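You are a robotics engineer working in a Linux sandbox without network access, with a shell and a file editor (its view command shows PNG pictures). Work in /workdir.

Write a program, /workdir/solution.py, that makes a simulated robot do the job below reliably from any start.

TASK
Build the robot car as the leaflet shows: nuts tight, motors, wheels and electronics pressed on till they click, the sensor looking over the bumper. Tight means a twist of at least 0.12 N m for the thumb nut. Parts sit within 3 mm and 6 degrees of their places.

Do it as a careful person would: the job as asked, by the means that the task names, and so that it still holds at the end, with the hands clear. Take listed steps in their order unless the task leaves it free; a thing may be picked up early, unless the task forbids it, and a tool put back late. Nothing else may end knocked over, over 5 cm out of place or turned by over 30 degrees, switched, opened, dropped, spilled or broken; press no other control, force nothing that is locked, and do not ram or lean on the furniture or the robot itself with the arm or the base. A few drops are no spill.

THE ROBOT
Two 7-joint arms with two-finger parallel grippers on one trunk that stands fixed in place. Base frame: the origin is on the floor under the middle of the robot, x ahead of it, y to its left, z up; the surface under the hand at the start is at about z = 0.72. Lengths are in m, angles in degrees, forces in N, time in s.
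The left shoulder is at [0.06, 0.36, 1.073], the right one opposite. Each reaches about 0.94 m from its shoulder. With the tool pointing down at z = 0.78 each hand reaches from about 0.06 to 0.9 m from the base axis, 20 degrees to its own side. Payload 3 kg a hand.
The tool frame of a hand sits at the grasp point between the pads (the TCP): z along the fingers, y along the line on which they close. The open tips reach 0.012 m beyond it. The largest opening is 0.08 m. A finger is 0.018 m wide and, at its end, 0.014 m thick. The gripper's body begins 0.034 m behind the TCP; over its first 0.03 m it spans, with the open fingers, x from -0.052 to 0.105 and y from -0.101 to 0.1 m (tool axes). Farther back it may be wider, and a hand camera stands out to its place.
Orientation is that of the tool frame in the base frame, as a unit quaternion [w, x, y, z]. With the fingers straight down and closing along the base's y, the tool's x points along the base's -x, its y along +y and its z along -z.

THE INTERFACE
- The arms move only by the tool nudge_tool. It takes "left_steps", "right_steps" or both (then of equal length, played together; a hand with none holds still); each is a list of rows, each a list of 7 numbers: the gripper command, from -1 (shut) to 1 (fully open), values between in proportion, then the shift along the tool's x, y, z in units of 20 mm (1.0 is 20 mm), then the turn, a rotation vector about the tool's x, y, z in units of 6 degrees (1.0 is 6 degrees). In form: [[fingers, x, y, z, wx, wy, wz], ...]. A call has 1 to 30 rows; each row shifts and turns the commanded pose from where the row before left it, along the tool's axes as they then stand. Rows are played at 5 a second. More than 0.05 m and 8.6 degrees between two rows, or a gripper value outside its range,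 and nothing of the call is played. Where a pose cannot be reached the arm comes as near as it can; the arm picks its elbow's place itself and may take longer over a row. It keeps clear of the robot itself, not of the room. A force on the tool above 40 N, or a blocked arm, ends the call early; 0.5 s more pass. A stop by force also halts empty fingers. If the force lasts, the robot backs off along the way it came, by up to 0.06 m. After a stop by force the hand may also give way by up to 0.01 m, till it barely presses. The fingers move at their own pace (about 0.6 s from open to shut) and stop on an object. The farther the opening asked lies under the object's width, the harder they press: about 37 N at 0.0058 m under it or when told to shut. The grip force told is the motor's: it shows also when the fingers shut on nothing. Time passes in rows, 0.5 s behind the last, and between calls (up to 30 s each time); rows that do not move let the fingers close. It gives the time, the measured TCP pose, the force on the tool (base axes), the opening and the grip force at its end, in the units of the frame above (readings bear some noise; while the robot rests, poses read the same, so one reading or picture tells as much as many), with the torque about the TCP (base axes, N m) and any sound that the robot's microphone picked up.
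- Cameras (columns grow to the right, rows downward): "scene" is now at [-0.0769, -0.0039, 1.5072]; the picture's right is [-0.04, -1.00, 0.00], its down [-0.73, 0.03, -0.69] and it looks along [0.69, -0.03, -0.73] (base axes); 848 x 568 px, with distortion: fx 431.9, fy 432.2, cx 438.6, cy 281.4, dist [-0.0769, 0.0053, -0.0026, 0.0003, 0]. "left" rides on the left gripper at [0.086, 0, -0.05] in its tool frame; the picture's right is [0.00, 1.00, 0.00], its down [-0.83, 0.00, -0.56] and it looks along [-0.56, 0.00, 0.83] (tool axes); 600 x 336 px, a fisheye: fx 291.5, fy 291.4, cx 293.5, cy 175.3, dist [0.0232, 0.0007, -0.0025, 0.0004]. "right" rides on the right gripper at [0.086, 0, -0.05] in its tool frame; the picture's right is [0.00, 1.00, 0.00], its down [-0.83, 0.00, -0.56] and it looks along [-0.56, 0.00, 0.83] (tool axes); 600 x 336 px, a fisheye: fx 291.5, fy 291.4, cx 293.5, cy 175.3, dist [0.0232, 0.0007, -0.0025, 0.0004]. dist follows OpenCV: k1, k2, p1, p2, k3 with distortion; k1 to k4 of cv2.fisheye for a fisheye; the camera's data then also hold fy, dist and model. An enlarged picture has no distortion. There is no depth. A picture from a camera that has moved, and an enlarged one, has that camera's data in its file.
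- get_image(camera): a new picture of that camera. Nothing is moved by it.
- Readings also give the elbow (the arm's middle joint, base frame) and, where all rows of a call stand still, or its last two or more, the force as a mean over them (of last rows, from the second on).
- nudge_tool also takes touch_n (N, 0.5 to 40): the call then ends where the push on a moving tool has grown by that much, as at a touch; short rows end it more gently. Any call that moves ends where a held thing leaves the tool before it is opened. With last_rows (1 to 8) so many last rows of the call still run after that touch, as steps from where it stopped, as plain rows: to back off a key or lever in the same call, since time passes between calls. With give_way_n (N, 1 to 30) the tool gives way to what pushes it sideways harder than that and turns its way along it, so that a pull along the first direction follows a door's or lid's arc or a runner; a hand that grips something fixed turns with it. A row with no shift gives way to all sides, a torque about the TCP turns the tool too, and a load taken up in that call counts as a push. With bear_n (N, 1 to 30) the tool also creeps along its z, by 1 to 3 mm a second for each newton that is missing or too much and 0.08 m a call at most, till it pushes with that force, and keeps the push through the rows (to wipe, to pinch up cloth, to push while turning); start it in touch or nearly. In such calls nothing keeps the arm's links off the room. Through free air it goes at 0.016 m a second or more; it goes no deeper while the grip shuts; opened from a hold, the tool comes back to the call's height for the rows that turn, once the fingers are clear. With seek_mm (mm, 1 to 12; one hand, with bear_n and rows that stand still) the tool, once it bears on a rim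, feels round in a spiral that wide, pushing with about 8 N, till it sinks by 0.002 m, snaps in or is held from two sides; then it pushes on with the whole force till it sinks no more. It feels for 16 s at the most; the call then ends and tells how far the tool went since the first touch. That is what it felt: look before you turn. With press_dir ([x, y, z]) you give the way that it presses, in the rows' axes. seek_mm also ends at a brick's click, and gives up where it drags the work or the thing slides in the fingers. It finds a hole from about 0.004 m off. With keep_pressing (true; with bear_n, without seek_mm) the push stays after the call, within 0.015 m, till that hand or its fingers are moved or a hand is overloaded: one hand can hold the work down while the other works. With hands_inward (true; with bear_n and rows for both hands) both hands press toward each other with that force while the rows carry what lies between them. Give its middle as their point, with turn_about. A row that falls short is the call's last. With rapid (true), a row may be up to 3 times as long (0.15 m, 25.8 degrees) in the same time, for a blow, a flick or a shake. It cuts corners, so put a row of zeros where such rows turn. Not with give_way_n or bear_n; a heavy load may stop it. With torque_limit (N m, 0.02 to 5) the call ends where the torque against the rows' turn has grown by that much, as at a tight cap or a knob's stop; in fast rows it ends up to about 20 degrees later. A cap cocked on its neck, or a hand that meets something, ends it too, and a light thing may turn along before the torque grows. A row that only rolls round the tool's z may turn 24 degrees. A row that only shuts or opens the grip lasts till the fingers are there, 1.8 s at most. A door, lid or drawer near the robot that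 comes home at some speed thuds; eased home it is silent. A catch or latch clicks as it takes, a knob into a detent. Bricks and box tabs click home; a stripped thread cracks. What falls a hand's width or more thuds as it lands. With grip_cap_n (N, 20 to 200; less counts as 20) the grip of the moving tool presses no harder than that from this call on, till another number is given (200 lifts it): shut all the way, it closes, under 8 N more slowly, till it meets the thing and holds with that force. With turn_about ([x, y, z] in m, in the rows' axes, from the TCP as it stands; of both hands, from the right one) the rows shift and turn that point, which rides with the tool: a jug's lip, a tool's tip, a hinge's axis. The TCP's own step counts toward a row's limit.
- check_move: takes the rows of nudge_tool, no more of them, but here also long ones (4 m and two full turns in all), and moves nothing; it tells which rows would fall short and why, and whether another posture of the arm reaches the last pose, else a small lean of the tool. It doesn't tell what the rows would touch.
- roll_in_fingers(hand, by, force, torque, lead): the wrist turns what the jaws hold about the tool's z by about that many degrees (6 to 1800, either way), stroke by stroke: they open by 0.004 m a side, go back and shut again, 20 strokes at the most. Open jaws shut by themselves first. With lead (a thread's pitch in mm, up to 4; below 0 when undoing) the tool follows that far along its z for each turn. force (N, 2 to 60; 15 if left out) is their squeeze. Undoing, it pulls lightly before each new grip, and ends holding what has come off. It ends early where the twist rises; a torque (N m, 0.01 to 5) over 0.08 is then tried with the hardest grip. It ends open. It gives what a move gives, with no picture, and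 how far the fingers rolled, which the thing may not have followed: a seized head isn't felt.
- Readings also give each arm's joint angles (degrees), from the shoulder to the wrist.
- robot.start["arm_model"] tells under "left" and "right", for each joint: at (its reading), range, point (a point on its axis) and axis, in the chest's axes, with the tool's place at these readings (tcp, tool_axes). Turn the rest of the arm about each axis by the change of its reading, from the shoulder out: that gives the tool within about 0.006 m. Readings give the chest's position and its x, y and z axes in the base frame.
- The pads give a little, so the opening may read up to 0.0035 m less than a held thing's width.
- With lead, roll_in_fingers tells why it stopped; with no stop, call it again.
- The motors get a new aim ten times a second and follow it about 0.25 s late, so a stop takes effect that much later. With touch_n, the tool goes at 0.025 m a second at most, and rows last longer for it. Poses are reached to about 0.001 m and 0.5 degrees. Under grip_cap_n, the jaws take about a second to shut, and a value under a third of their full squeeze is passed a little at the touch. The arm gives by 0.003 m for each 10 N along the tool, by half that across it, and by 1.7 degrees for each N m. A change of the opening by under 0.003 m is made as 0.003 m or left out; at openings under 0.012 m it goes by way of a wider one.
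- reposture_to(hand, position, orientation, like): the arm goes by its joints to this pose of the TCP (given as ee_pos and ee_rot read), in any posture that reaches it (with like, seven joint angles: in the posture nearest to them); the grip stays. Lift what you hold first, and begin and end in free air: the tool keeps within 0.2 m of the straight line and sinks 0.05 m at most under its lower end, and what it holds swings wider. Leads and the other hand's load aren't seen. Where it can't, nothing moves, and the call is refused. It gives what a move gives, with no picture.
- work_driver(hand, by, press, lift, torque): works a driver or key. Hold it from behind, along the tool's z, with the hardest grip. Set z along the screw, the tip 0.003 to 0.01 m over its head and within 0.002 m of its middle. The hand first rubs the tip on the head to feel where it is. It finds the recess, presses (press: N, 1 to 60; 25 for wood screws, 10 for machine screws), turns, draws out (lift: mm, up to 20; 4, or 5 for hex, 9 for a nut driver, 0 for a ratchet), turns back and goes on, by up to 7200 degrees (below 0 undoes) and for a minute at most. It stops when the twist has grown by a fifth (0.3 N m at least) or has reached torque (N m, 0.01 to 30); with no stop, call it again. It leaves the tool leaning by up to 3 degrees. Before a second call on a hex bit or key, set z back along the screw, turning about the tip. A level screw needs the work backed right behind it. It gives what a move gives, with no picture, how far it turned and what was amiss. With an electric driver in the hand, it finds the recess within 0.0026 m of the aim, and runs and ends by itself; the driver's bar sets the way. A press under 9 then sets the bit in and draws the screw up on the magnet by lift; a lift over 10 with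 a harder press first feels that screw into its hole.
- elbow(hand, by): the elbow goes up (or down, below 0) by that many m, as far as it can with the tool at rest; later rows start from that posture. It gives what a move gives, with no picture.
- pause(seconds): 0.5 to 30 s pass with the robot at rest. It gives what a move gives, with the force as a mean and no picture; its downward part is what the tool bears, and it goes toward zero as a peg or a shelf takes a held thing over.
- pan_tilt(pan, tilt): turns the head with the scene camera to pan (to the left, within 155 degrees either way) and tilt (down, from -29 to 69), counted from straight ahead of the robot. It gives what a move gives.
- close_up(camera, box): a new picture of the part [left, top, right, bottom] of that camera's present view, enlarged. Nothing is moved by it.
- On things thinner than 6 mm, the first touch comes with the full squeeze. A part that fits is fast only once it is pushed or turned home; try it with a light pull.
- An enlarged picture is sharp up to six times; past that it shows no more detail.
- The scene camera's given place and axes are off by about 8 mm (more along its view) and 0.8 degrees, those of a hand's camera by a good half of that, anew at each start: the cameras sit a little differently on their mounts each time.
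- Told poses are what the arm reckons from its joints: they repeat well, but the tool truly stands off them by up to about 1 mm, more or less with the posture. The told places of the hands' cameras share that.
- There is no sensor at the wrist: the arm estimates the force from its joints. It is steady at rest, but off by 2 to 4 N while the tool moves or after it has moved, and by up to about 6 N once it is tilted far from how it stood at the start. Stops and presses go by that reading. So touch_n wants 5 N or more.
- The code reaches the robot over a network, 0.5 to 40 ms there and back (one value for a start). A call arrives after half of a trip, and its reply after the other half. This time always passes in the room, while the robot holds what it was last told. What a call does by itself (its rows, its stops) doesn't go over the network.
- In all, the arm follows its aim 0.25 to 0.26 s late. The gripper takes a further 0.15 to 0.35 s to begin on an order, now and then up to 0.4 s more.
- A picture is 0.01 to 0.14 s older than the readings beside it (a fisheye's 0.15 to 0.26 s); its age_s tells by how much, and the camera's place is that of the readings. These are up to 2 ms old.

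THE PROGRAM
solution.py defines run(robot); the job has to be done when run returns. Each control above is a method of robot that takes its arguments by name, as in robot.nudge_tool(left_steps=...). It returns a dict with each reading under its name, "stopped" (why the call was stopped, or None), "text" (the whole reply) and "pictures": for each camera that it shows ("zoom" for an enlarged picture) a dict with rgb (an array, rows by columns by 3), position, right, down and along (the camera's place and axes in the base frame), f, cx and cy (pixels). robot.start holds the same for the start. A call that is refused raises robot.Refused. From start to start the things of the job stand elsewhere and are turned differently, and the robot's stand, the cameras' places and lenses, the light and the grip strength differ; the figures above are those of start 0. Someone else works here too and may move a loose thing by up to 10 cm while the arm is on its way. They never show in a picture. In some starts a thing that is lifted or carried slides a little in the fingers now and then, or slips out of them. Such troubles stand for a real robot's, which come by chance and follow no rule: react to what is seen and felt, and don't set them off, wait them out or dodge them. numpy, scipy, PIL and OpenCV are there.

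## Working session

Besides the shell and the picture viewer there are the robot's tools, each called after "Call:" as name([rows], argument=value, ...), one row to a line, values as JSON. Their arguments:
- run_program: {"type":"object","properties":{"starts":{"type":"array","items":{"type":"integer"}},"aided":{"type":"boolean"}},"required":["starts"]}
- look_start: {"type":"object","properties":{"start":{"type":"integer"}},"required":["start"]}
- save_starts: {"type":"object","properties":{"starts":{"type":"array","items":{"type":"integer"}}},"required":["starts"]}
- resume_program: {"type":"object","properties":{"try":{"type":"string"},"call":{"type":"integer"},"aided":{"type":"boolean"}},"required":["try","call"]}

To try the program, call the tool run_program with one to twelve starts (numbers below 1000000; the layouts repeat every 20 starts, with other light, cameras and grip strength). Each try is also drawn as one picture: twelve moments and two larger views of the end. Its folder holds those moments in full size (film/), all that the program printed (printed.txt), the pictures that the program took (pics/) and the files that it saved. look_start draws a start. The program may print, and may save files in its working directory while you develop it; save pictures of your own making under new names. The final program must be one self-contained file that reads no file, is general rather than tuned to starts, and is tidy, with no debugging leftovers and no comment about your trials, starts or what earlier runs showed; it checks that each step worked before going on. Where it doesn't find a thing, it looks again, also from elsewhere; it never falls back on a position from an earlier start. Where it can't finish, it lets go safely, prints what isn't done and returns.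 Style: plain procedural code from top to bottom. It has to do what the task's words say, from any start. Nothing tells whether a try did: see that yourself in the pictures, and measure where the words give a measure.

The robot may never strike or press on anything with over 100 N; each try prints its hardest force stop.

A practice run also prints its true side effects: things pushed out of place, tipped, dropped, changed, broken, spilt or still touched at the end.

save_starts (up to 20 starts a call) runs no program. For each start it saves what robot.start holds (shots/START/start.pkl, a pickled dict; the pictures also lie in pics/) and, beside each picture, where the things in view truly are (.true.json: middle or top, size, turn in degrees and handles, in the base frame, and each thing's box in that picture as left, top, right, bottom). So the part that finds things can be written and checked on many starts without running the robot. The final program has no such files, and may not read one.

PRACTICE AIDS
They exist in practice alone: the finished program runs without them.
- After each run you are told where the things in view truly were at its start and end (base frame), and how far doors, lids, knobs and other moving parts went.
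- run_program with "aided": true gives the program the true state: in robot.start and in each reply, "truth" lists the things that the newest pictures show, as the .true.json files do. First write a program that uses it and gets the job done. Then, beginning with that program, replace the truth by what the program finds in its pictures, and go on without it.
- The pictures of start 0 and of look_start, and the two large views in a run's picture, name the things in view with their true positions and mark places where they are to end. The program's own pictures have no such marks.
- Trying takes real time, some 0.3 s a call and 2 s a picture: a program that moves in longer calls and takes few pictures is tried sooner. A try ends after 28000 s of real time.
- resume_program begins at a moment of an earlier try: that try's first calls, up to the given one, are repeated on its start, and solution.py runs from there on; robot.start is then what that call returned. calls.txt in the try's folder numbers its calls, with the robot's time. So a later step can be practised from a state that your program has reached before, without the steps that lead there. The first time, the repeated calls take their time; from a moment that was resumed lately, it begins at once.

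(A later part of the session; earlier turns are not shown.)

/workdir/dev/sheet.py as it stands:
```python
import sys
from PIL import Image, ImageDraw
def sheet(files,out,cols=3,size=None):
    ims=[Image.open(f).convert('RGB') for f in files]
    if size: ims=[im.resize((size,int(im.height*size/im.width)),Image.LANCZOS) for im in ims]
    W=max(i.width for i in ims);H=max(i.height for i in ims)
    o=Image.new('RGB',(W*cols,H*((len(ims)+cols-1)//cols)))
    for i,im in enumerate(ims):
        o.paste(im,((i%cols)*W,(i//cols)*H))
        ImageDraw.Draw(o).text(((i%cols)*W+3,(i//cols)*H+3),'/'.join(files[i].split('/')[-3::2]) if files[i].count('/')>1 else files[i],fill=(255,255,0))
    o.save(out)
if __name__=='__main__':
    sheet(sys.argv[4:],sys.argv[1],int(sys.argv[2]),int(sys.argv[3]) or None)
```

```bash
cd /workdir; for r in runs/039_start73 runs/039_start78; do echo == $r; cat $r/printed.txt | head -5; grep -nE 'FORCED|lying|relay|shove|DEFEAT|: the |FAILED|NOT SEEN|state (4|5|1[5-9])|force|Traceback|no hand' $r/log.txt | grep -v "#.*{'force" | cut -c1-230; done
```

```text
== runs/039_start73
63:== state 4 at call 157 t=310.6
69:  FORCED SLIP
70:bumper: the bumper slipped out of the fingers
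72:  lying bumper at [-110.   28.  -21.] up [0. 0. 1.] lean 0 [0.76, 0.78, 0.76] [('bumper bar', [0.0, -0.0, -0.0], 0)] 16s
73:  shove bumper right facing -0 tilt 20 at [571. -47. 757.] over 0 by [ 0. 35.  0.]
77:  lying bumper at [-110.   59.  -21.] up [0. 0. 1.] lean 0 [0.69, 0.79, 0.77] [('bumper bar', [-0.0, 0.0, -0.0], 0)] 16s
78:  relay bumper right lean 0>0 tool 0>0 w 13 to [-144.  135.  -28.]
82:bumper: the fingers did not get round the bumper
84:  lying bumper at [-110.   58.  -21.] up [0. 0. 1.] lean 0 [0.66, 0.78, 0.74] [('bumper bar', [-0.0, 1.0, -0.0], 0)] 20s
85:  relay bumper right lean 0>0 tool 25>25 w 13 to [-144.  135.  -28.]
102:== state 5 at call 251 t=572.1
163:== state 15 at call 404 t=851.2
169:  FORCED SLIP
170:servo: the servo slipped out of the fingers
172:  lying servo NONE at [-15.  33.  -8.] [('battery pack', [-16.0, -33.0, 17.0], 0), ('upper deck', [21.0, -33.0, 43.0], 0), ('deck spacer', [-51.0, -13.0, 21.0], 0), ('red banded motor', [63.0, 5.0, 19.0], 0), ('car wheel', [43
173:  lying servo at [-112.  127.  -13.] up [ 0.96 -0.    0.28] lean 74 [0.47, 0.48, 0.44] [] 47s
174:  relay servo right lean 74>0 tool 45>29 w 12 to [-144.  160.  -28.]
183:  lying servo at [-144.  162.  -12.] up [0. 0. 1.] lean 0 [0.45, 0.52, 0.41] [] 46s
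197:== state 16 at call 487 t=1128.8
204:  FORCED SLIP
205:board: the board slipped out of the fingers
207:  lying board at [ -19. -151.  -16.] up [ 0.   -0.3   0.96] lean 17 [0.68, 0.71, 0.72] [('control board', [1.0, 0.0, -0.0], 17)] 21s
208:  shove board right facing 90 tilt 0 at [ 664. -162.  777.] over 1 by [85.  0.  0.]
211:   #516 nudge {'bear_n': 5} [ -13.2  -151.22   -3.2 ] F[ 0.5 -0.1  0.9] M[0.0, 0.07, -0.02] w10.1 g0.3 stopped in row 3: the force on the tool passed its limit at 40 N (the readings are from after the stop); the commanded pose
212:  lying board at [ -16. -151.  -16.] up [-0.03 -0.26  0.96] lean 15 [0.72, 0.75, 0.73] [('control board', [1.0, 0.0, -0.0], 15)] 20s
213:  shove board right facing -90 tilt 0 at [ 667. -161.  776.] over 1 by [85.  0.  0.]
216:   #528 nudge {'bear_n': 5} [ -10.3  -150.92   -4.1 ] F[ 0.2 -0.7  1.4] M[0.0, -0.15, 0.05] w0.6 g0.1 stopped in row 3: the force on the tool passed its limit at 40 N (the readings are from after the stop); the commanded pose 
217:  lying board at [ -14. -151.  -16.] up [-0.04 -0.24  0.97] lean 14 [0.71, 0.72, 0.71] [('control board', [1.0, 1.0, 0.0], 14)] 18s
218:  relay board right lean 14>0 tool 15>7 w 47.5 to [ -44. -240.  -28.]
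225:  lying board at [ -45. -241.  -23.] up [0. 0. 1.] lean 0 [0.79, 0.71, 0.74] [('control board', [1.0, 0.0, -0.0], 0)] 18s
238:== state 17 at call 581 t=1403.5
244:  FORCED SLIP
245:shield: the shield slipped out of the fingers
247:  lying shield at [ -96. -132.  -18.] up [0. 0. 1.] lean 0 [0.6, 0.66, 0.56] [] 25s
260:== state 18 at call 629 t=1522.2
266:  FORCED SLIP
267:sensor: the sensor slipped out of the fingers
269:  lying sensor at [-99. 229. -13.] up [0. 0. 1.] lean 0 [0.65, 0.71, 0.74] [] 28s
282:== state 19 at call 682 t=1667.2
== runs/039_start78
59:wheel: the wheel looks to be 4.0 mm and 0.6 degrees off its seat
73:== state 4 at call 158 t=322.9
83:== state 5 at call 181 t=366.2
144:== state 15 at call 332 t=637.2
150:  FORCED SLIP
151:servo: the servo slipped out of the fingers
153:  lying servo at [-32. 211. -22.] up [-0.03  1.   -0.01] lean 90 [0.58, 0.55, 0.57] [] 18s
154:  relay servo right lean 90>10 tool 30>50 w 31.6 to [ 30. 210. -27.]
162:  lying servo at [ 33. 210. -12.] up [-0.   -0.06  1.  ] lean 3 [0.44, 0.49, 0.51] [] 24s
175:== state 16 at call 410 t=841.5
181:  FORCED SLIP
182:board: the board slipped out of the fingers
184:  lying board at [ -14. -134.  -19.] up [ 0.01 -0.15  0.99] lean 9 [0.67, 0.63, 0.54] [('control board', [1.0, -1.0, -0.0], 9)] 25s
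185:  shove board right facing 90 tilt 20 at [ 616. -144.  757.] over 0 by [-60.   0.   0.]
188:  lying board at [ -69. -130.  -23.] up [0. 0. 1.] lean 0 [0.71, 0.67, 0.61] [('control board', [0.0, -0.0, -0.0], 0)] 21s
189:  relay board left lean 0>0 tool 30>30 w 48 to [ -70. -265.  -28.]
210:== state 17 at call 493 t=1072.5
216:  FORCED SLIP
217:shield: the shield slipped out of the fingers
219:  lying shield at [-113. -144.  -17.] up [ 0.04  0.   -1.  ] lean 178 [0.74, 0.64, 0.46] [] 22s
220:  relay shield left lean 178>90 tool 35>53 w 45.4 to [-145. -165.   -2.]
229:  lying shield at [-164. -177.  -19.] up [-0.02  0.   -1.  ] lean 179 [0.67, 0.72, 0.67] [] 23s
230:  relay shield left lean 179>90 tool 55>34 w 45.4 to [-145. -215.   -2.]
232:   #544 nudge {} [-250.77 -140.26  135.7 ] F[ 0.4  0.5 -2.4] M[-0.21, 0.05, 0.2] w56.2 g0.1 left hand out of reach, approached as far as the arm can: row 24 (row 24: the arm would meet the other arm; short by 0.007 m and 2.0 d
233:  measure FAILED shield []
234:shield: the left hand did not get through: out of reach
236:  lying shield at [-164. -177.  -18.] up [-0.02  0.01 -1.  ] lean 179 [0.65, 0.69, 0.62] [] 20s
237:  relay shield left lean 179>90 tool 55>34 w 45.4 to [-145. -215.   -2.]
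239:   #557 nudge {} [-248.08 -145.36  137.2 ] F[ 2.4  0.8 -2.3] M[-0.1, 0.28, 0.31] w56.2 g0.2 left hand out of reach, approached as far as the arm can: row 25 (row 25: the arm would meet the other arm; short by 0.029 m and 6.0 d
240:  measure FAILED shield []
241:shield: the left hand did not get through: out of reach
243:  lying shield at [-164. -177.  -19.] up [-0.02  0.   -1.  ] lean 179 [0.59, 0.68, 0.62] [] 21s
244:  relay shield left lean 179>90 tool 55>34 w 45.4 to [-145. -215.   -2.]
246:   #570 nudge {} [-246.38 -148.56  131.8 ] F[ 1.5  1.1 -1.2] M[-0.16, 0.18, 0.33] w56.2 g0.0 left hand out of reach, approached as far as the arm can: row 25 (row 25: the arm would meet the other arm; short by 0.028 m and 6.0 
247:  measure FAILED shield []
248:shield: the left hand did not get through: out of reach
250:  lying shield at [-164. -177.  -18.] up [-0.02  0.01 -1.  ] lean 179 [0.64, 0.65, 0.59] [] 22s
251:  relay shield left lean 179>90 tool 55>34 w 45.4 to [-145. -215.   -2.]
253:   #583 nudge {} [-246.58 -149.36  134.4 ] F[0.7 1.  0.8] M[-0.23, 0.26, 0.12] w56.2 g0.0 left hand out of reach, approached as far as the arm can: row 25 (row 25: the arm would meet the other arm; short by 0.028 m and 6.0 deg
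254:  measure FAILED shield []
255:shield: the left hand did not get through: out of reach
257:  lying shield at [-164. -177.  -18.] up [-0.02  0.01 -1.  ] lean 179 [0.65, 0.68, 0.6] [] 21s
258:  relay shield left lean 179>90 tool 55>34 w 45.4 to [-145. -215.   -2.]
260:   #596 nudge {} [-247.38 -147.56  134.6 ] F[ 2.   1.5 -2.3] M[-0.37, 0.36, 0.2] w56.2 g0.1 left hand out of reach, approached as far as the arm can: row 25 (row 25: the arm would meet the other arm; short by 0.029 m and 6.0 d
261:  measure FAILED shield []
262:shield: the left hand did not get through: out of reach
264:  lying shield at [-164. -177.  -18.] up [-0.02  0.01 -1.  ] lean 179 [0.66, 0.65, 0.6] [] 24s
265:  relay shield left lean 179>90 tool 55>34 w 45.4 to [-145. -215.   -2.]
267:   #609 nudge {} [-247.18 -147.16  132.7 ] F[ 2.3  2.4 -0.6] M[-0.33, 0.21, 0.07] w56.2 g0.0 left hand out of reach, approached as far as the arm can: row 25 (row 25: the arm would meet the other arm; short by 0.029 m and 6.0 
268:  measure FAILED shield []
269:shield: the left hand did not get through: out of reach
271:  lying shield at [-164. -177.  -18.] up [-0.02  0.01 -1.  ] lean 179 [0.64, 0.64, 0.6] [] 23s
272:  relay shield left lean 179>90 tool 35>54 w 45.4 to [-145. -190.   -2.]
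281:  lying shield at [-108. -167.  -18.] up [ 0.02  0.   -1.  ] lean 179 [0.72, 0.71, 0.68] [] 28s
282:  relay shield right lean 179>100 tool 45>34 w 45.4 to [-120. -190.   -0.]
289:  lying shield at [-120. -153.  -19.] up [-0.01 -0.   -1.  ] lean 180 [0.73, 0.83, 0.56] [] 25s
290:  relay shield right lean 180>100 tool 25>55 w 45.4 to [-145. -190.   -0.]
297:  lying shield at [-144. -198.   -2.] up [ 0.99  0.   -0.1 ] lean 96 [0.53, 0.56, 0.57] [] 42s
298:  relay shield right lean 96>10 tool 35>51 w 45.4 to [-145. -215.  -25.]
305:  lying shield at [-144. -216.  -18.] up [0. 0. 1.] lean 0 [0.58, 0.74, 0.57] [] 25s
318:== state 18 at call 735 t=1906.4
325:  FORCED SLIP
326:   #751 nudge {} [-41.62 155.65 -48.91   0.28   0.08   0.23] F[0.6 1.8 0.3] M[-0.14, 0.25, 0.12] w24.1 g0.1 stopped in row 20: the held thing left the tool; the commanded pose is now the measured one
327:sensor: the sensor slipped out of the fingers
329:  lying sensor at [-82. 179. -13.] up [0. 0. 1.] lean 0 [0.7, 0.64, 0.72] [] 25s
342:== state 19 at call 787 t=2052.2
```

```bash
cd /workdir; sed -n 36,73p runs/039_start78/log.txt | cut -c1-260; grep -l "wheel looks" runs/0[2-3]*/log.txt; for f in runs/027*/log.txt runs/03[78]*/log.txt runs/039_start73/log.txt; do echo $f; awk '/state 2 /,/state 4 /' $f | grep -E "snap|measure wheel" | cut -c1-170; done
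```

```text
  measure red motor [ 0.95 -0.71  0.07 -0.15 -0.09  0.63] [0.71, 0.66]
  measure wheel [ 0.85 -0.12 -0.17 -0.01  0.01  1.34] [0.87, 0.76]
   #102 nudge {'touch_n': 9} [ 81.11 268.11   9.9 ] F[-0.8  0.1 -1. ] M[-0.15, -0.25, 0.28] w75.6 g0.0 
  held wheel [-0.05  0.34 -0.3   0.04  0.49  0.18] [0.64] w64.4 
  took wheel left facing -90 tilt 0 at [0. 0. 5.] stretch 531
  held wheel [-0.05 -0.09 -0.07  0.03 -0.15  0.01] [0.72] w64.4 
   #108 nudge {'touch_n': 8} [0.22 9.8  0.2  0.13 0.32 0.12] F[-1.1  1.8  0.3] M[0.07, -0.17, 0.0] w64.1 g31.5 stopped in row 6: touch
   #109 nudge {'bear_n': 5} [0.12 9.8  0.2  0.21 0.4  0.12] F[-0.9  4.9  0.6] M[-0.01, -0.16, -0.04] w64.1 g32.4 
   #110 nudge {'bear_n': 8, 'seek_mm': 4} [-8.18  0.42  4.9   0.46  0.32  0.37] F[-0.6  7.3  0.3] M[0.02, 0.03, 0.01] w64.1 g32.0 the left tool went since the first touch: [-0.0082, -0.0093, 0.0045] | stopped in row 8: it sank and bears again, or is held from 
   #111 nudge {'bear_n': 16} [-7.79 -0.03  3.69  0.94  0.48  0.85] F[-3.5 14.3  2.4] M[0.22, -0.08, 0.04] w64.1 g31.9 
   #112 nudge {'bear_n': 20} [-7.69 -0.21  3.19  1.18  0.56  1.01] F[-5.  19.5  2.1] M[0.24, -0.07, 0.02] w64.1 g31.8 
   #113 nudge {'bear_n': 23} [-7.69 -0.31  3.19  1.18  0.56  1.01] F[-4.4 22.7  2.1] M[0.28, -0.08, 0.05] w64.1 g32.2 
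   #114 nudge {'bear_n': 26} [-7.4  -1.31  2.79  1.26  0.65  1.01] F[-5.  25.4  2. ] M[0.06, -0.04, 0.24] w64.1 g31.7 
   #115 nudge {'bear_n': 30} [-6.71 -6.08  4.09  1.67  0.73  0.53] F[-3.3 27.7  1.8] M[-0.02, 0.11, -0.29] w64.1 g31.5 
   #116 nudge {'bear_n': 30} [-6.6  -7.38  3.59  1.59  0.64  0.53] F[-3.2 29.5  2.3] M[-0.08, 0.02, -0.15] w64.1 g31.9 
   #117 nudge {'bear_n': 5} [-7.37 -7.07  4.5   0.54  0.24  0.37] F[ 0.5  7.7 -0.4] M[-0.52, -0.02, 0.1] w64.1 g32.1 
  held wheel [ 1.33 -0.06  6.58  0.03  3.06  0.41] [0.75] w64.1 
   #122 nudge {'touch_n': 8} [-0.27 -2.07 -0.11 -0.21 -0.13  0.05] F[0.  0.7 1.2] M[-0.11, 0.11, 0.04] w64.1 g32.4 
   #123 nudge {'bear_n': 5} [ 0.22 -2.46 -0.31  0.36 -0.05  0.05] F[-1.7  4.   0.4] M[-0.04, -0.01, -0.01] w64.1 g31.8 
   #124 nudge {'bear_n': 16} [ 0.6  -2.72 -0.31  0.6   0.03  0.13] F[-5.  14.8  2.9] M[0.1, 0.1, -0.14] w64.1 g32.2 
   #125 nudge {'bear_n': 20} [ 0.47 -4.18  0.39  0.76  0.19 -0.04] F[-5.6 19.6  3.7] M[-0.17, 0.04, -0.29] w64.1 g32.2 heard: snap
   #126 nudge {'bear_n': 5} [ 0.5  -4.15  0.29  0.44  0.03 -0.03] F[-0.1  6.  -0.2] M[-0.14, 0.04, -0.14] w64.1 g31.5 
  measure wheel [ 1.1  -4.85  0.2   0.26 -0.01  0.22] [0.83, 0.72]
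wheel: the wheel looks to be 4.0 mm and 0.6 degrees off its seat
== state 3 at call 132 t=273.4
  measure blue motor [ 0.46 -5.19  0.63 -0.44  0.29  0.63] [0.69, 0.56]
  measure wheel [-0.69 -4.1  -0.08 -0.21 -0.01 -0.74] [0.83, 0.67]
   #142 nudge {'touch_n': 9} [  79.94 -272.38   10.3 ] F[-1.  -0.5  1.3] M[0.19, -0.18, -0.17] w75.6 g0.1 
  held wheel [ 0.17  0.17 -0.4   0.02  0.22 -0.12] [0.64] w64.4 
  took wheel right facing -90 tilt 0 at [0. 0. 5.] stretch 526
  held wheel [-0.15 -0.03 -0.22  0.02 -0.2  -0.02] [0.69] w64.4 
   #148 nudge {'touch_n': 8} [ 0.35 -0.19 -0.34 -0.04  0.25  0.05] F[ 0.7 -6.9 -0.2] M[0.22, 0.16, -0.24] w64.4 g33.7 
   #149 nudge {'bear_n': 5} [ 0.45 -0.19 -0.34 -0.04  0.25  0.21] F[ 0.5 -5.4 -0.1] M[0.2, 0.12, -0.26] w64.4 g33.7 
   #150 nudge {'bear_n': 16} [ 0.54  0.01 -0.44 -0.12  0.33 -0.12] F[ -1.  -14.9   1.9] M[0.22, 0.13, -0.18] w64.4 g34.3 
   #151 nudge {'bear_n': 20} [ 0.44  1.11 -0.14 -0.12  0.33 -0.12] F[ -3.  -19.1   3.4] M[0.17, 0.16, -0.06] w64.4 g33.6 heard: snap
   #152 nudge {'bear_n': 5} [ 0.36  1.13 -0.24  0.12  0.08 -0.12] F[ 0.1 -6.3  0.4] M[0.14, 0.13, -0.23] w64.4 g33.6 
  measure wheel [-0.35 -5.14  0.56  0.13  0.01 -0.14] [0.81, 0.59]
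== state 4 at call 158 t=322.9
runs/039_start78/log.txt
runs/027_start64/log.txt
  measure wheel [ 0.27 -0.59  1.38 -0.03  0.02  0.44] [0.81, 0.79]
   #119 nudge {'bear_n': 23} [0.2  0.12 0.16 0.73 0.75 0.18] F[-4.8 22.4  3.7] M[0.1, 0.33, -0.16] w64.4 g35.3 heard: snap
  measure wheel [ 0.07 -0.42  1.96  0.09  0.03  0.  ] [0.83, 0.74]
  measure wheel [ 0.15 -0.01 -0.72  0.29  0.   -0.64] [0.85, 0.7]
   #151 nudge {'bear_n': 26} [ 0.06  0.47 -0.03 -0.47  0.35 -0.35] F[ -3.7 -25.2   6. ] M[0.22, 0.06, 0.26] w64.5 g36.1 heard: snap
  measure wheel [-0.11 -0.46 -0.37  0.28  0.02  0.08] [0.8, 0.61]
runs/027_start67/log.txt
  measure wheel [-0.46  0.12 -0.23  0.05 -0.    0.47] [0.82, 0.76]
   #119 nudge {'bear_n': 23} [ 0.46 -0.21 -0.43  0.77  0.05  0.17] F[-4.6 22.6  2.8] M[-0.11, 0.14, -0.36] w64.5 g31.0 heard: snap
  measure wheel [-1.98  1.11  0.19  0.32  0.02  0.25] [0.8, 0.74]
  measure wheel [ 0.32  0.55  0.62  0.04 -0.   -0.1 ] [0.81, 0.68]
   #148 nudge {'bear_n': 23} [ 1.15  0.37 -0.19 -0.64  0.25  0.06] F[ -8.1 -22.6   5.3] M[0.23, -0.23, 0.22] w64.5 g31.9 heard: snap
  measure wheel [0.14 0.26 0.89 0.05 0.   0.45] [0.77, 0.6]
runs/027_start69/log.txt
  measure wheel [-0.37  0.45 -0.25  0.47 -0.02  0.87] [0.81, 0.75]
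   #164 nudge {'bear_n': 20} [ 0.83  0.81  1.01  0.68  0.25 -0.26] F[-9.4 19.9  4.1] M[0.12, -0.05, -0.41] w64.6 g32.9 heard: snap
  measure wheel [-0.34  0.33  0.38  0.61 -0.02 -0.23] [0.78, 0.73]
  measure wheel [ 1.54  0.8  -0.55 -0.57  0.   -0.37] [0.83, 0.69]
   #193 nudge {'bear_n': 20} [ 0.29  1.08 -0.51 -0.62  0.28  0.1 ] F[ -4.4 -19.2   0.8] M[-0.08, -0.13, 0.13] w64.6 g33.0 heard: snap
  measure wheel [ 0.11  0.12  0.58 -0.15 -0.    0.38] [0.8, 0.57]
runs/027_start70/log.txt
  measure wheel [-0.34 -0.29 -0.26  0.45  0.01  0.97] [0.8, 0.75]
   #119 nudge {'bear_n': 20} [ 0.16 -0.9  -0.82  0.38  0.42 -0.07] F[-6.2 19.9  4.3] M[0.17, 0.01, -0.33] w64.4 g31.2 heard: snap
  measure wheel [-0.8   0.5   0.7   0.39  0.    0.93] [0.76, 0.75]
  measure wheel [ 0.42 -0.64  1.01  0.31 -0.   -0.12] [0.8, 0.63]
   #148 nudge {'bear_n': 23} [-0.02  0.53  0.13 -0.3   0.22 -0.17] F[ -2.1 -22.2   1.2] M[0.13, 0.12, 0.11] w64.6 g30.9 heard: snap
  measure wheel [ 0.26  0.13  1.01  0.33 -0.02  0.48] [0.77, 0.54]
runs/037_start73/log.txt
  measure wheel [-0.06  0.14  0.48  0.24  0.02  1.32] [0.81, 0.73]
  measure wheel [ 0.08 -0.33  0.06  0.48 -0.02 -0.11] [0.8, 0.72]
  measure wheel [ 0.06 -0.85  0.03  0.2   0.01  0.44] [0.87, 0.84]
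runs/037_start77/log.txt
  measure wheel [ 0.35 -0.48 -0.43 -0.03  0.01  1.46] [0.85, 0.76]
   #115 nudge {'bear_n': 23} [ 0.14 -0.31  0.43  0.59  0.39  0.1 ] F[-2.8 21.9  5.6] M[0.12, 0.01, -0.24] w64.4 g26.7 heard: snap
  measure wheel [-0.69 -0.66  0.18  0.15  0.02  0.48] [0.83, 0.75]
  measure wheel [ 0.32  0.62  0.2  -0.13 -0.01  0.  ] [0.84, 0.7]
   #142 nudge {'bear_n': 23} [-0.06  0.48 -0.16 -0.34  0.11 -0.21] F[ -1.7 -22.8   4.6] M[0.06, 0.04, 0.15] w64.4 g27.1 heard: snap
  measure wheel [-0.38 -0.18  0.47  0.14 -0.01  0.19] [0.77, 0.59]
runs/038_start73/log.txt
  measure wheel [-0.03 -0.1   0.2   0.16  0.03  0.47] [0.81, 0.74]
  measure wheel [ 0.71 -0.23 -0.3   0.47  0.02  0.95] [0.78, 0.73]
   #167 nudge {'bear_n': 20} [ 0.61 -0.27 -0.01  0.45 -0.03 -0.15] F[-5.2 19.3  5.9] M[0.01, 0.12, -0.17] w64.4 g34.0 heard: snap
  measure wheel [-1.67  1.16 -0.08  0.45  0.03  1.17] [0.77, 0.71]
  measure wheel [ 0.6   0.08  0.55 -0.06  0.01 -0.66] [0.85, 0.68]
  measure wheel [ 0.42  0.06 -0.07 -0.22  0.   -0.54] [0.85, 0.65]
   #222 nudge {'bear_n': 20} [ 0.96 -0.28  0.03 -0.64  0.41  0.08] F[ -4.9 -19.3   3.9] M[0.06, 0.01, 0.21] w64.4 g35.0 heard: snap
  measure wheel [-0.03 -0.1   0.37 -0.11  0.01  0.38] [0.81, 0.6]
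runs/038_start78/log.txt
  measure wheel [ 0.15 -1.05 -0.44 -0.   -0.02  1.52] [0.85, 0.73]
   #113 nudge {'bear_n': 23} [0.42 0.18 0.22 0.53 0.16 0.14] F[-6.2 22.4  3.8] M[-0.07, -0.01, -0.22] w64.4 g33.4 heard: snap
  measure wheel [ 1.09 -0.57  0.33  0.5  -0.   -0.07] [0.79, 0.73]
  measure wheel [-0.64  0.81  0.39 -0.19  0.01 -0.71] [0.83, 0.68]
   #140 nudge {'bear_n': 20} [ 0.31  0.2   0.03 -0.65  0.29 -0.02] F[ -5.2 -19.3   4.6] M[0.08, -0.15, 0.12] w64.4 g33.4 heard: snap
  measure wheel [-1.14 -0.84  0.7  -0.16 -0.    0.14] [0.81, 0.6]
runs/039_start73/log.txt
  measure wheel [-0.59  0.54  0.76  0.24  0.    1.43] [0.82, 0.73]
   #118 nudge {'bear_n': 23} [ 0.72 -0.28  0.15  0.5  -0.05 -0.15] F[-7.9 22.4  4.7] M[0.05, 0.11, -0.31] w64.4 g35.2 heard: snap
  measure wheel [0.2  0.74 1.18 0.33 0.02 0.04] [0.79, 0.72]
  measure wheel [-0.16  0.55  0.12 -0.32 -0.   -0.74] [0.83, 0.69]
   #150 nudge {'bear_n': 23} [ 0.51  0.97 -0.6  -0.47  0.15 -0.15] F[ -9.  -22.7   4.4] M[0.15, -0.07, 0.38] w64.4 g35.2 heard: snap
  measure wheel [-0.92 -0.52  0.41 -0.17 -0.   -0.1 ] [0.82, 0.59]
```

```bash
cd /workdir; ls runs/039_start78/ov | grep '_2.jpg'; python dev/sheet.py /tmp/s.png 3 420 $(ls runs/039_start78/ov/*_2.jpg | sed -n '1,2p;5,7p;9p'); sed -n 28,35p runs/039_start78/log.txt | cut -c1-200; sed -n 45p runs/039_start78/log.txt | cut -c150-; grep -E "^(10[6-9]|110) " runs/039_start78/calls.txt | cut -c1-200; grep -c seek_mm runs/0[23]*/log.txt
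```

```text
0095_l_2.jpg
0097_l_2.jpg
0099_l_2.jpg
0101_l_2.jpg
0104_l_2.jpg
0106_l_2.jpg
0119_l_2.jpg
0130_l_2.jpg
0132_l_2.jpg
  held blue motor [ 0.23 -0.04 -0.25 -0.18  0.45  0.01] [0.6] w60.8 
   #82 nudge {'touch_n': 8} [ 0.29  0.33  1.9  -0.33  0.1   0.04] F[-1.2  0.3  2.1] M[0.01, -0.16, -0.12] w60.8 g33.9 stopped in row 7: touch
   #83 nudge {'bear_n': 5} [ 0.29  0.43  1.8  -0.33  0.1   0.04] F[-1.3 -0.   4.4] M[0.01, -0.13, -0.09] w60.8 g33.7 
   #84 nudge {'bear_n': 16} [ 0.43  0.93  1.5  -0.34  0.26  0.11] F[-5.  -2.4 14.8] M[-0.02, 0.14, -0.05] w60.8 g34.0 
   #85 nudge {'bear_n': 20} [ 0.03  0.87  0.5  -0.5   0.27  0.44] F[-7.1 -3.4 19. ] M[-0.11, 0.16, 0.06] w60.8 g34.2 heard: snap
   #86 nudge {'bear_n': 5} [-0.24  0.6   0.6  -0.42  0.18  0.11] F[-1.5  0.3  5.7] M[-0.05, -0.06, -0.06] w60.8 g33.8 
  measure blue motor [ 0.29  0.42  0.45 -0.23 -0.07  0.53] [0.72, 0.68]
== state 2 at call 92 t=190.9

106 218.4 s close_up
107 220.5 s nudge_tool
108 222.3 s nudge_tool
109 224.4 s nudge_tool
110 233.2 s nudge_tool
runs/020_start8/log.txt:0
runs/021_start8/log.txt:0
runs/022_start8/log.txt:0
runs/023_start8/log.txt:0
runs/024_start8/log.txt:0
runs/025_start8/log.txt:0
runs/026_start8/log.txt:0
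runs/027_start64/log.txt:1
runs/027_start67/log.txt:0
runs/027_start69/log.txt:0
runs/027_start70/log.txt:1
runs/028_start64/log.txt:0
runs/029_start71/log.txt:0
runs/029_start72/log.txt:0
runs/030_start72/log.txt:0
runs/030_start76/log.txt:0
runs/031_start100/log.txt:0
runs/031_start101/log.txt:0
runs/031_start102/log.txt:0
runs/031_start103/log.txt:0
runs/031_start104/log.txt:0
runs/031_start105/log.txt:0
runs/031_start106/log.txt:0
runs/031_start107/log.txt:0
runs/031_start108/log.txt:0
runs/031_start109/log.txt:0
runs/031_start110/log.txt:0
runs/031_start111/log.txt:0
runs/035_start76/log.txt:0
runs/036_start76/log.txt:0
runs/037_start73/log.txt:0
runs/037_start77/log.txt:3
runs/038_start73/log.txt:0
runs/038_start78/log.txt:0
runs/039_start73/log.txt:1
runs/039_start78/log.txt:1
```

View /tmp/s.png

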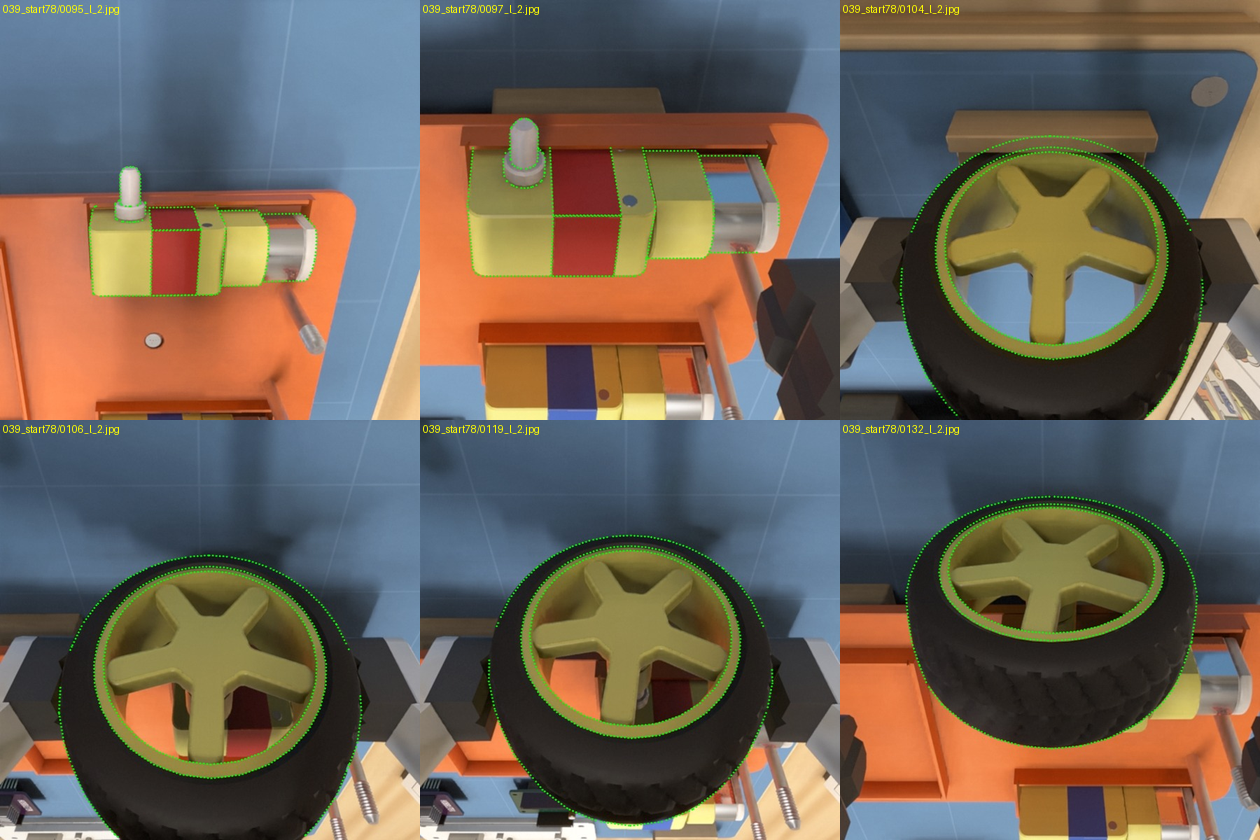

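```bash
cd /workdir; grep -B4 -A2 seek_mm runs/027*/log.txt runs/037*/log.txt runs/039_start73/log.txt runs/01*/log.txt -h | cut -c1-330 | sed 's/ M\[[^]]*\]//' | head -90; grep seek_mm runs/039_start78/log.txt | cut -c130-
```

```text
  took servo left grip [ 0. 21.  0. -0.  0.] stretch 326
  held servo [ 0.4   0.05 -0.06 -0.13  0.43  0.03] [0.43] w11.4 loose [ 0.17 -0.09  0.05] 0.42 vs 0.43
   #678 nudge {'touch_n': 8} [ 0.42 -0.52  7.13  0.19 -0.03  0.14] F[-0.3  0.6  1.3] w11.4 g35.9 stopped in row 5: touch
   #679 nudge {'bear_n': 5} [ 0.57 -0.72  7.04  0.19 -0.14  0.14] F[-1.   1.4  4.6] w11.4 g36.0 
   #680 nudge {'bear_n': 8, 'seek_mm': 4} [-2.26 -0.26  2.33  0.65  0.2   0.04] F[-0.5  2.5  7.4] w11.4 g36.2 the left tool went since the first touch: [-0.0026, 0.0, -0.0051] | stopped in row 8: it sank and bears again, or is held from two sides; the commanded pose is now the measured one
   #681 nudge {'bear_n': 16} [-1.82 -0.76  1.93  0.65  0.09  0.04] F[-2.1  5.6 14.9] w11.4 g35.8 
   #682 nudge {'bear_n': 20} [-1.9  -0.86  0.83  0.65  0.32  0.04] F[-4.3  7.2 19.4] w11.4 g36.4 heard: snap
--
  took servo right grip [ 0. 21.  0. -0.  0.] stretch 569
  held servo [ 0.32 -0.03 -0.19 -0.07  0.94 -0.  ] [0.42] w11.6 loose [ 0.19 -0.03  0.26] 0.41 vs 0.42
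   #655 nudge {'touch_n': 8} [-0.69  0.32  6.12  0.21  0.23 -0.03] F[ 0.3 -1.8 -0.7] w11.6 g30.1 stopped in row 5: touch
   #656 nudge {'bear_n': 5} [-0.59  0.42  5.92  0.21  0.23 -0.03] F[-4.6 -2.7  4.8] w11.6 g31.1 
   #657 nudge {'bear_n': 8, 'seek_mm': 4} [-0.63 -0.96  2.24  1.12 -0.23  0.56] F[-0.8 -2.   6. ] w11.6 g31.0 the right tool went since the first touch: [-0.0006, -0.0017, -0.0038] | stopped in row 8: it sank and bears again, or is held from two sides; the commanded pose is now the measured one
   #658 nudge {'bear_n': 16} [-1.11 -0.7   0.63  1.    0.    0.56] F[-2.6 -2.3 14.5] w11.6 g31.5 heard: snap
   #659 nudge {'bear_n': 5} [-1.11 -0.7   0.73  1.    0.    0.56] F[ 1.  -1.   5.6] w11.6 g30.6 
--
  held nut [ 0.01 -0.3   0.2  -0.    0.27 -0.03] [0.62] w16.9 
  took nut right facing -30 tilt 0 at [ 0.  0. 15.] stretch 650
  held nut [-0.19 -0.03 -0.09 -0.01  0.07 -0.03] [0.52] w16.9 
   #354 nudge {'touch_n': 8} [ 0.07  0.3   6.99  0.05 -0.35  0.05] F[ 1.5 -0.7  1.4] w16.9 g27.3 stopped in row 4: touch
   #356 nudge {'bear_n': 8, 'seek_mm': 4} [-0.67  0.1   6.99  0.06 -0.58 -0.29] F[-0.8 -1.2  7.9] w16.9 g27.4 the right tool went since the first touch: [-0.0008, -0.0001, 0.0] | stopped in row 8: it sank and bears again, or is held from two sides; the commanded pose is now the measured one
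  held nut [-0.01  0.14  0.1  -0.06 -1.38 -0.03] [0.51] w16.9 
   #360 nudge {'touch_n': 8} [-0.11  0.25  6.88  0.27  0.12  0.2 ] F[-1.  -0.7  1.9] w16.9 g27.6 stopped in row 4: touch
   #362 nudge {'bear_n': 8, 'seek_mm': 4} [-0.89  0.28  6.88  0.4  -0.34  0.2 ] F[-1.1 -0.1  8.4] w16.9 g26.2 the right tool went since the first touch: [-0.0009, -0.0001, 0.0] | stopped in row 8: it sank and bears again, or is held from two sides; the commanded pose is now the measured one
  held nut [-0.12  0.05 -0.18 -0.09 -2.42 -0.04] [0.42] w16.9 
   #366 nudge {'touch_n': 8} [-0.27  0.19  7.27  0.11 -0.01 -0.22] F[0.1 0.8 1.8] w16.9 g27.3 stopped in row 4: touch
   #368 nudge {'bear_n': 8, 'seek_mm': 4} [-0.34  1.56  6.57 -0.03 -0.14 -1.13] F[-0.3  0.5  7.7] w16.9 g27.0 the right tool went since the first touch: [-0.0002, 0.0014, -0.0003] | stopped in row 8: it sank and bears again, or is held from two sides; the commanded pose is now the measured one
   #421 nudge {'torque_limit': 0.22} [77.5  19.65 43.8 ] F[ 0.1  2.1 -0.2] w16.9 g27.1 stopped in row 4: the torque grew by the amount asked; the commanded pose is now the measured one
   #433 nudge {'torque_limit': 0.22} [78.2  18.65 43.1 ] F[ 2.5  2.1 -0.7] w16.7 g27.2 stopped in row 3: the torque grew by the amount asked; the commanded pose is now the measured one
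--
  took servo left facing -0 tilt 0 at [ 0.  0. 21.] stretch 445
  held servo [ 0.22 -0.18 -0.08  0.18  0.29  0.03] [0.44] w11.6 
   #476 nudge {'touch_n': 8} [ 0.92 -0.25  8.32 -0.09 -0.04 -0.31] F[-0.8 -0.5  1.9] w11.6 g34.4 stopped in row 5: touch
   #477 nudge {'bear_n': 5} [ 0.82  0.15  8.32 -0.09 -0.04 -0.31] F[-1.4 -0.5  4.6] w11.6 g34.9 
   #478 nudge {'bear_n': 8, 'seek_mm': 4} [-2.14 -0.09  2.62 -0.21 -0.16 -0.31] F[-1.5  0.1  7.8] w11.6 g35.1 the left tool went since the first touch: [-0.003, -0.0002, -0.0055] | stopped in row 8: it sank and bears again, or is held from two sides; the commanded pose is now the measured one
   #479 nudge {'bear_n': 16} [-0.55 -1.38  2.21 -0.44 -0.38 -0.31] F[-2.8  1.1 14. ] w11.6 g34.9 
   #480 nudge {'bear_n': 20} [-0.7  -0.98  1.31 -0.44 -0.27 -0.31] F[-4.7  2.1 19.2] w11.6 g35.1 heard: snap
 the left tool went since the first touch: [-0.0082, -0.0093, 0.0045] | stopped in row 8: it sank and bears again, or is held from two sides; the commanded pose is now the measured one
```

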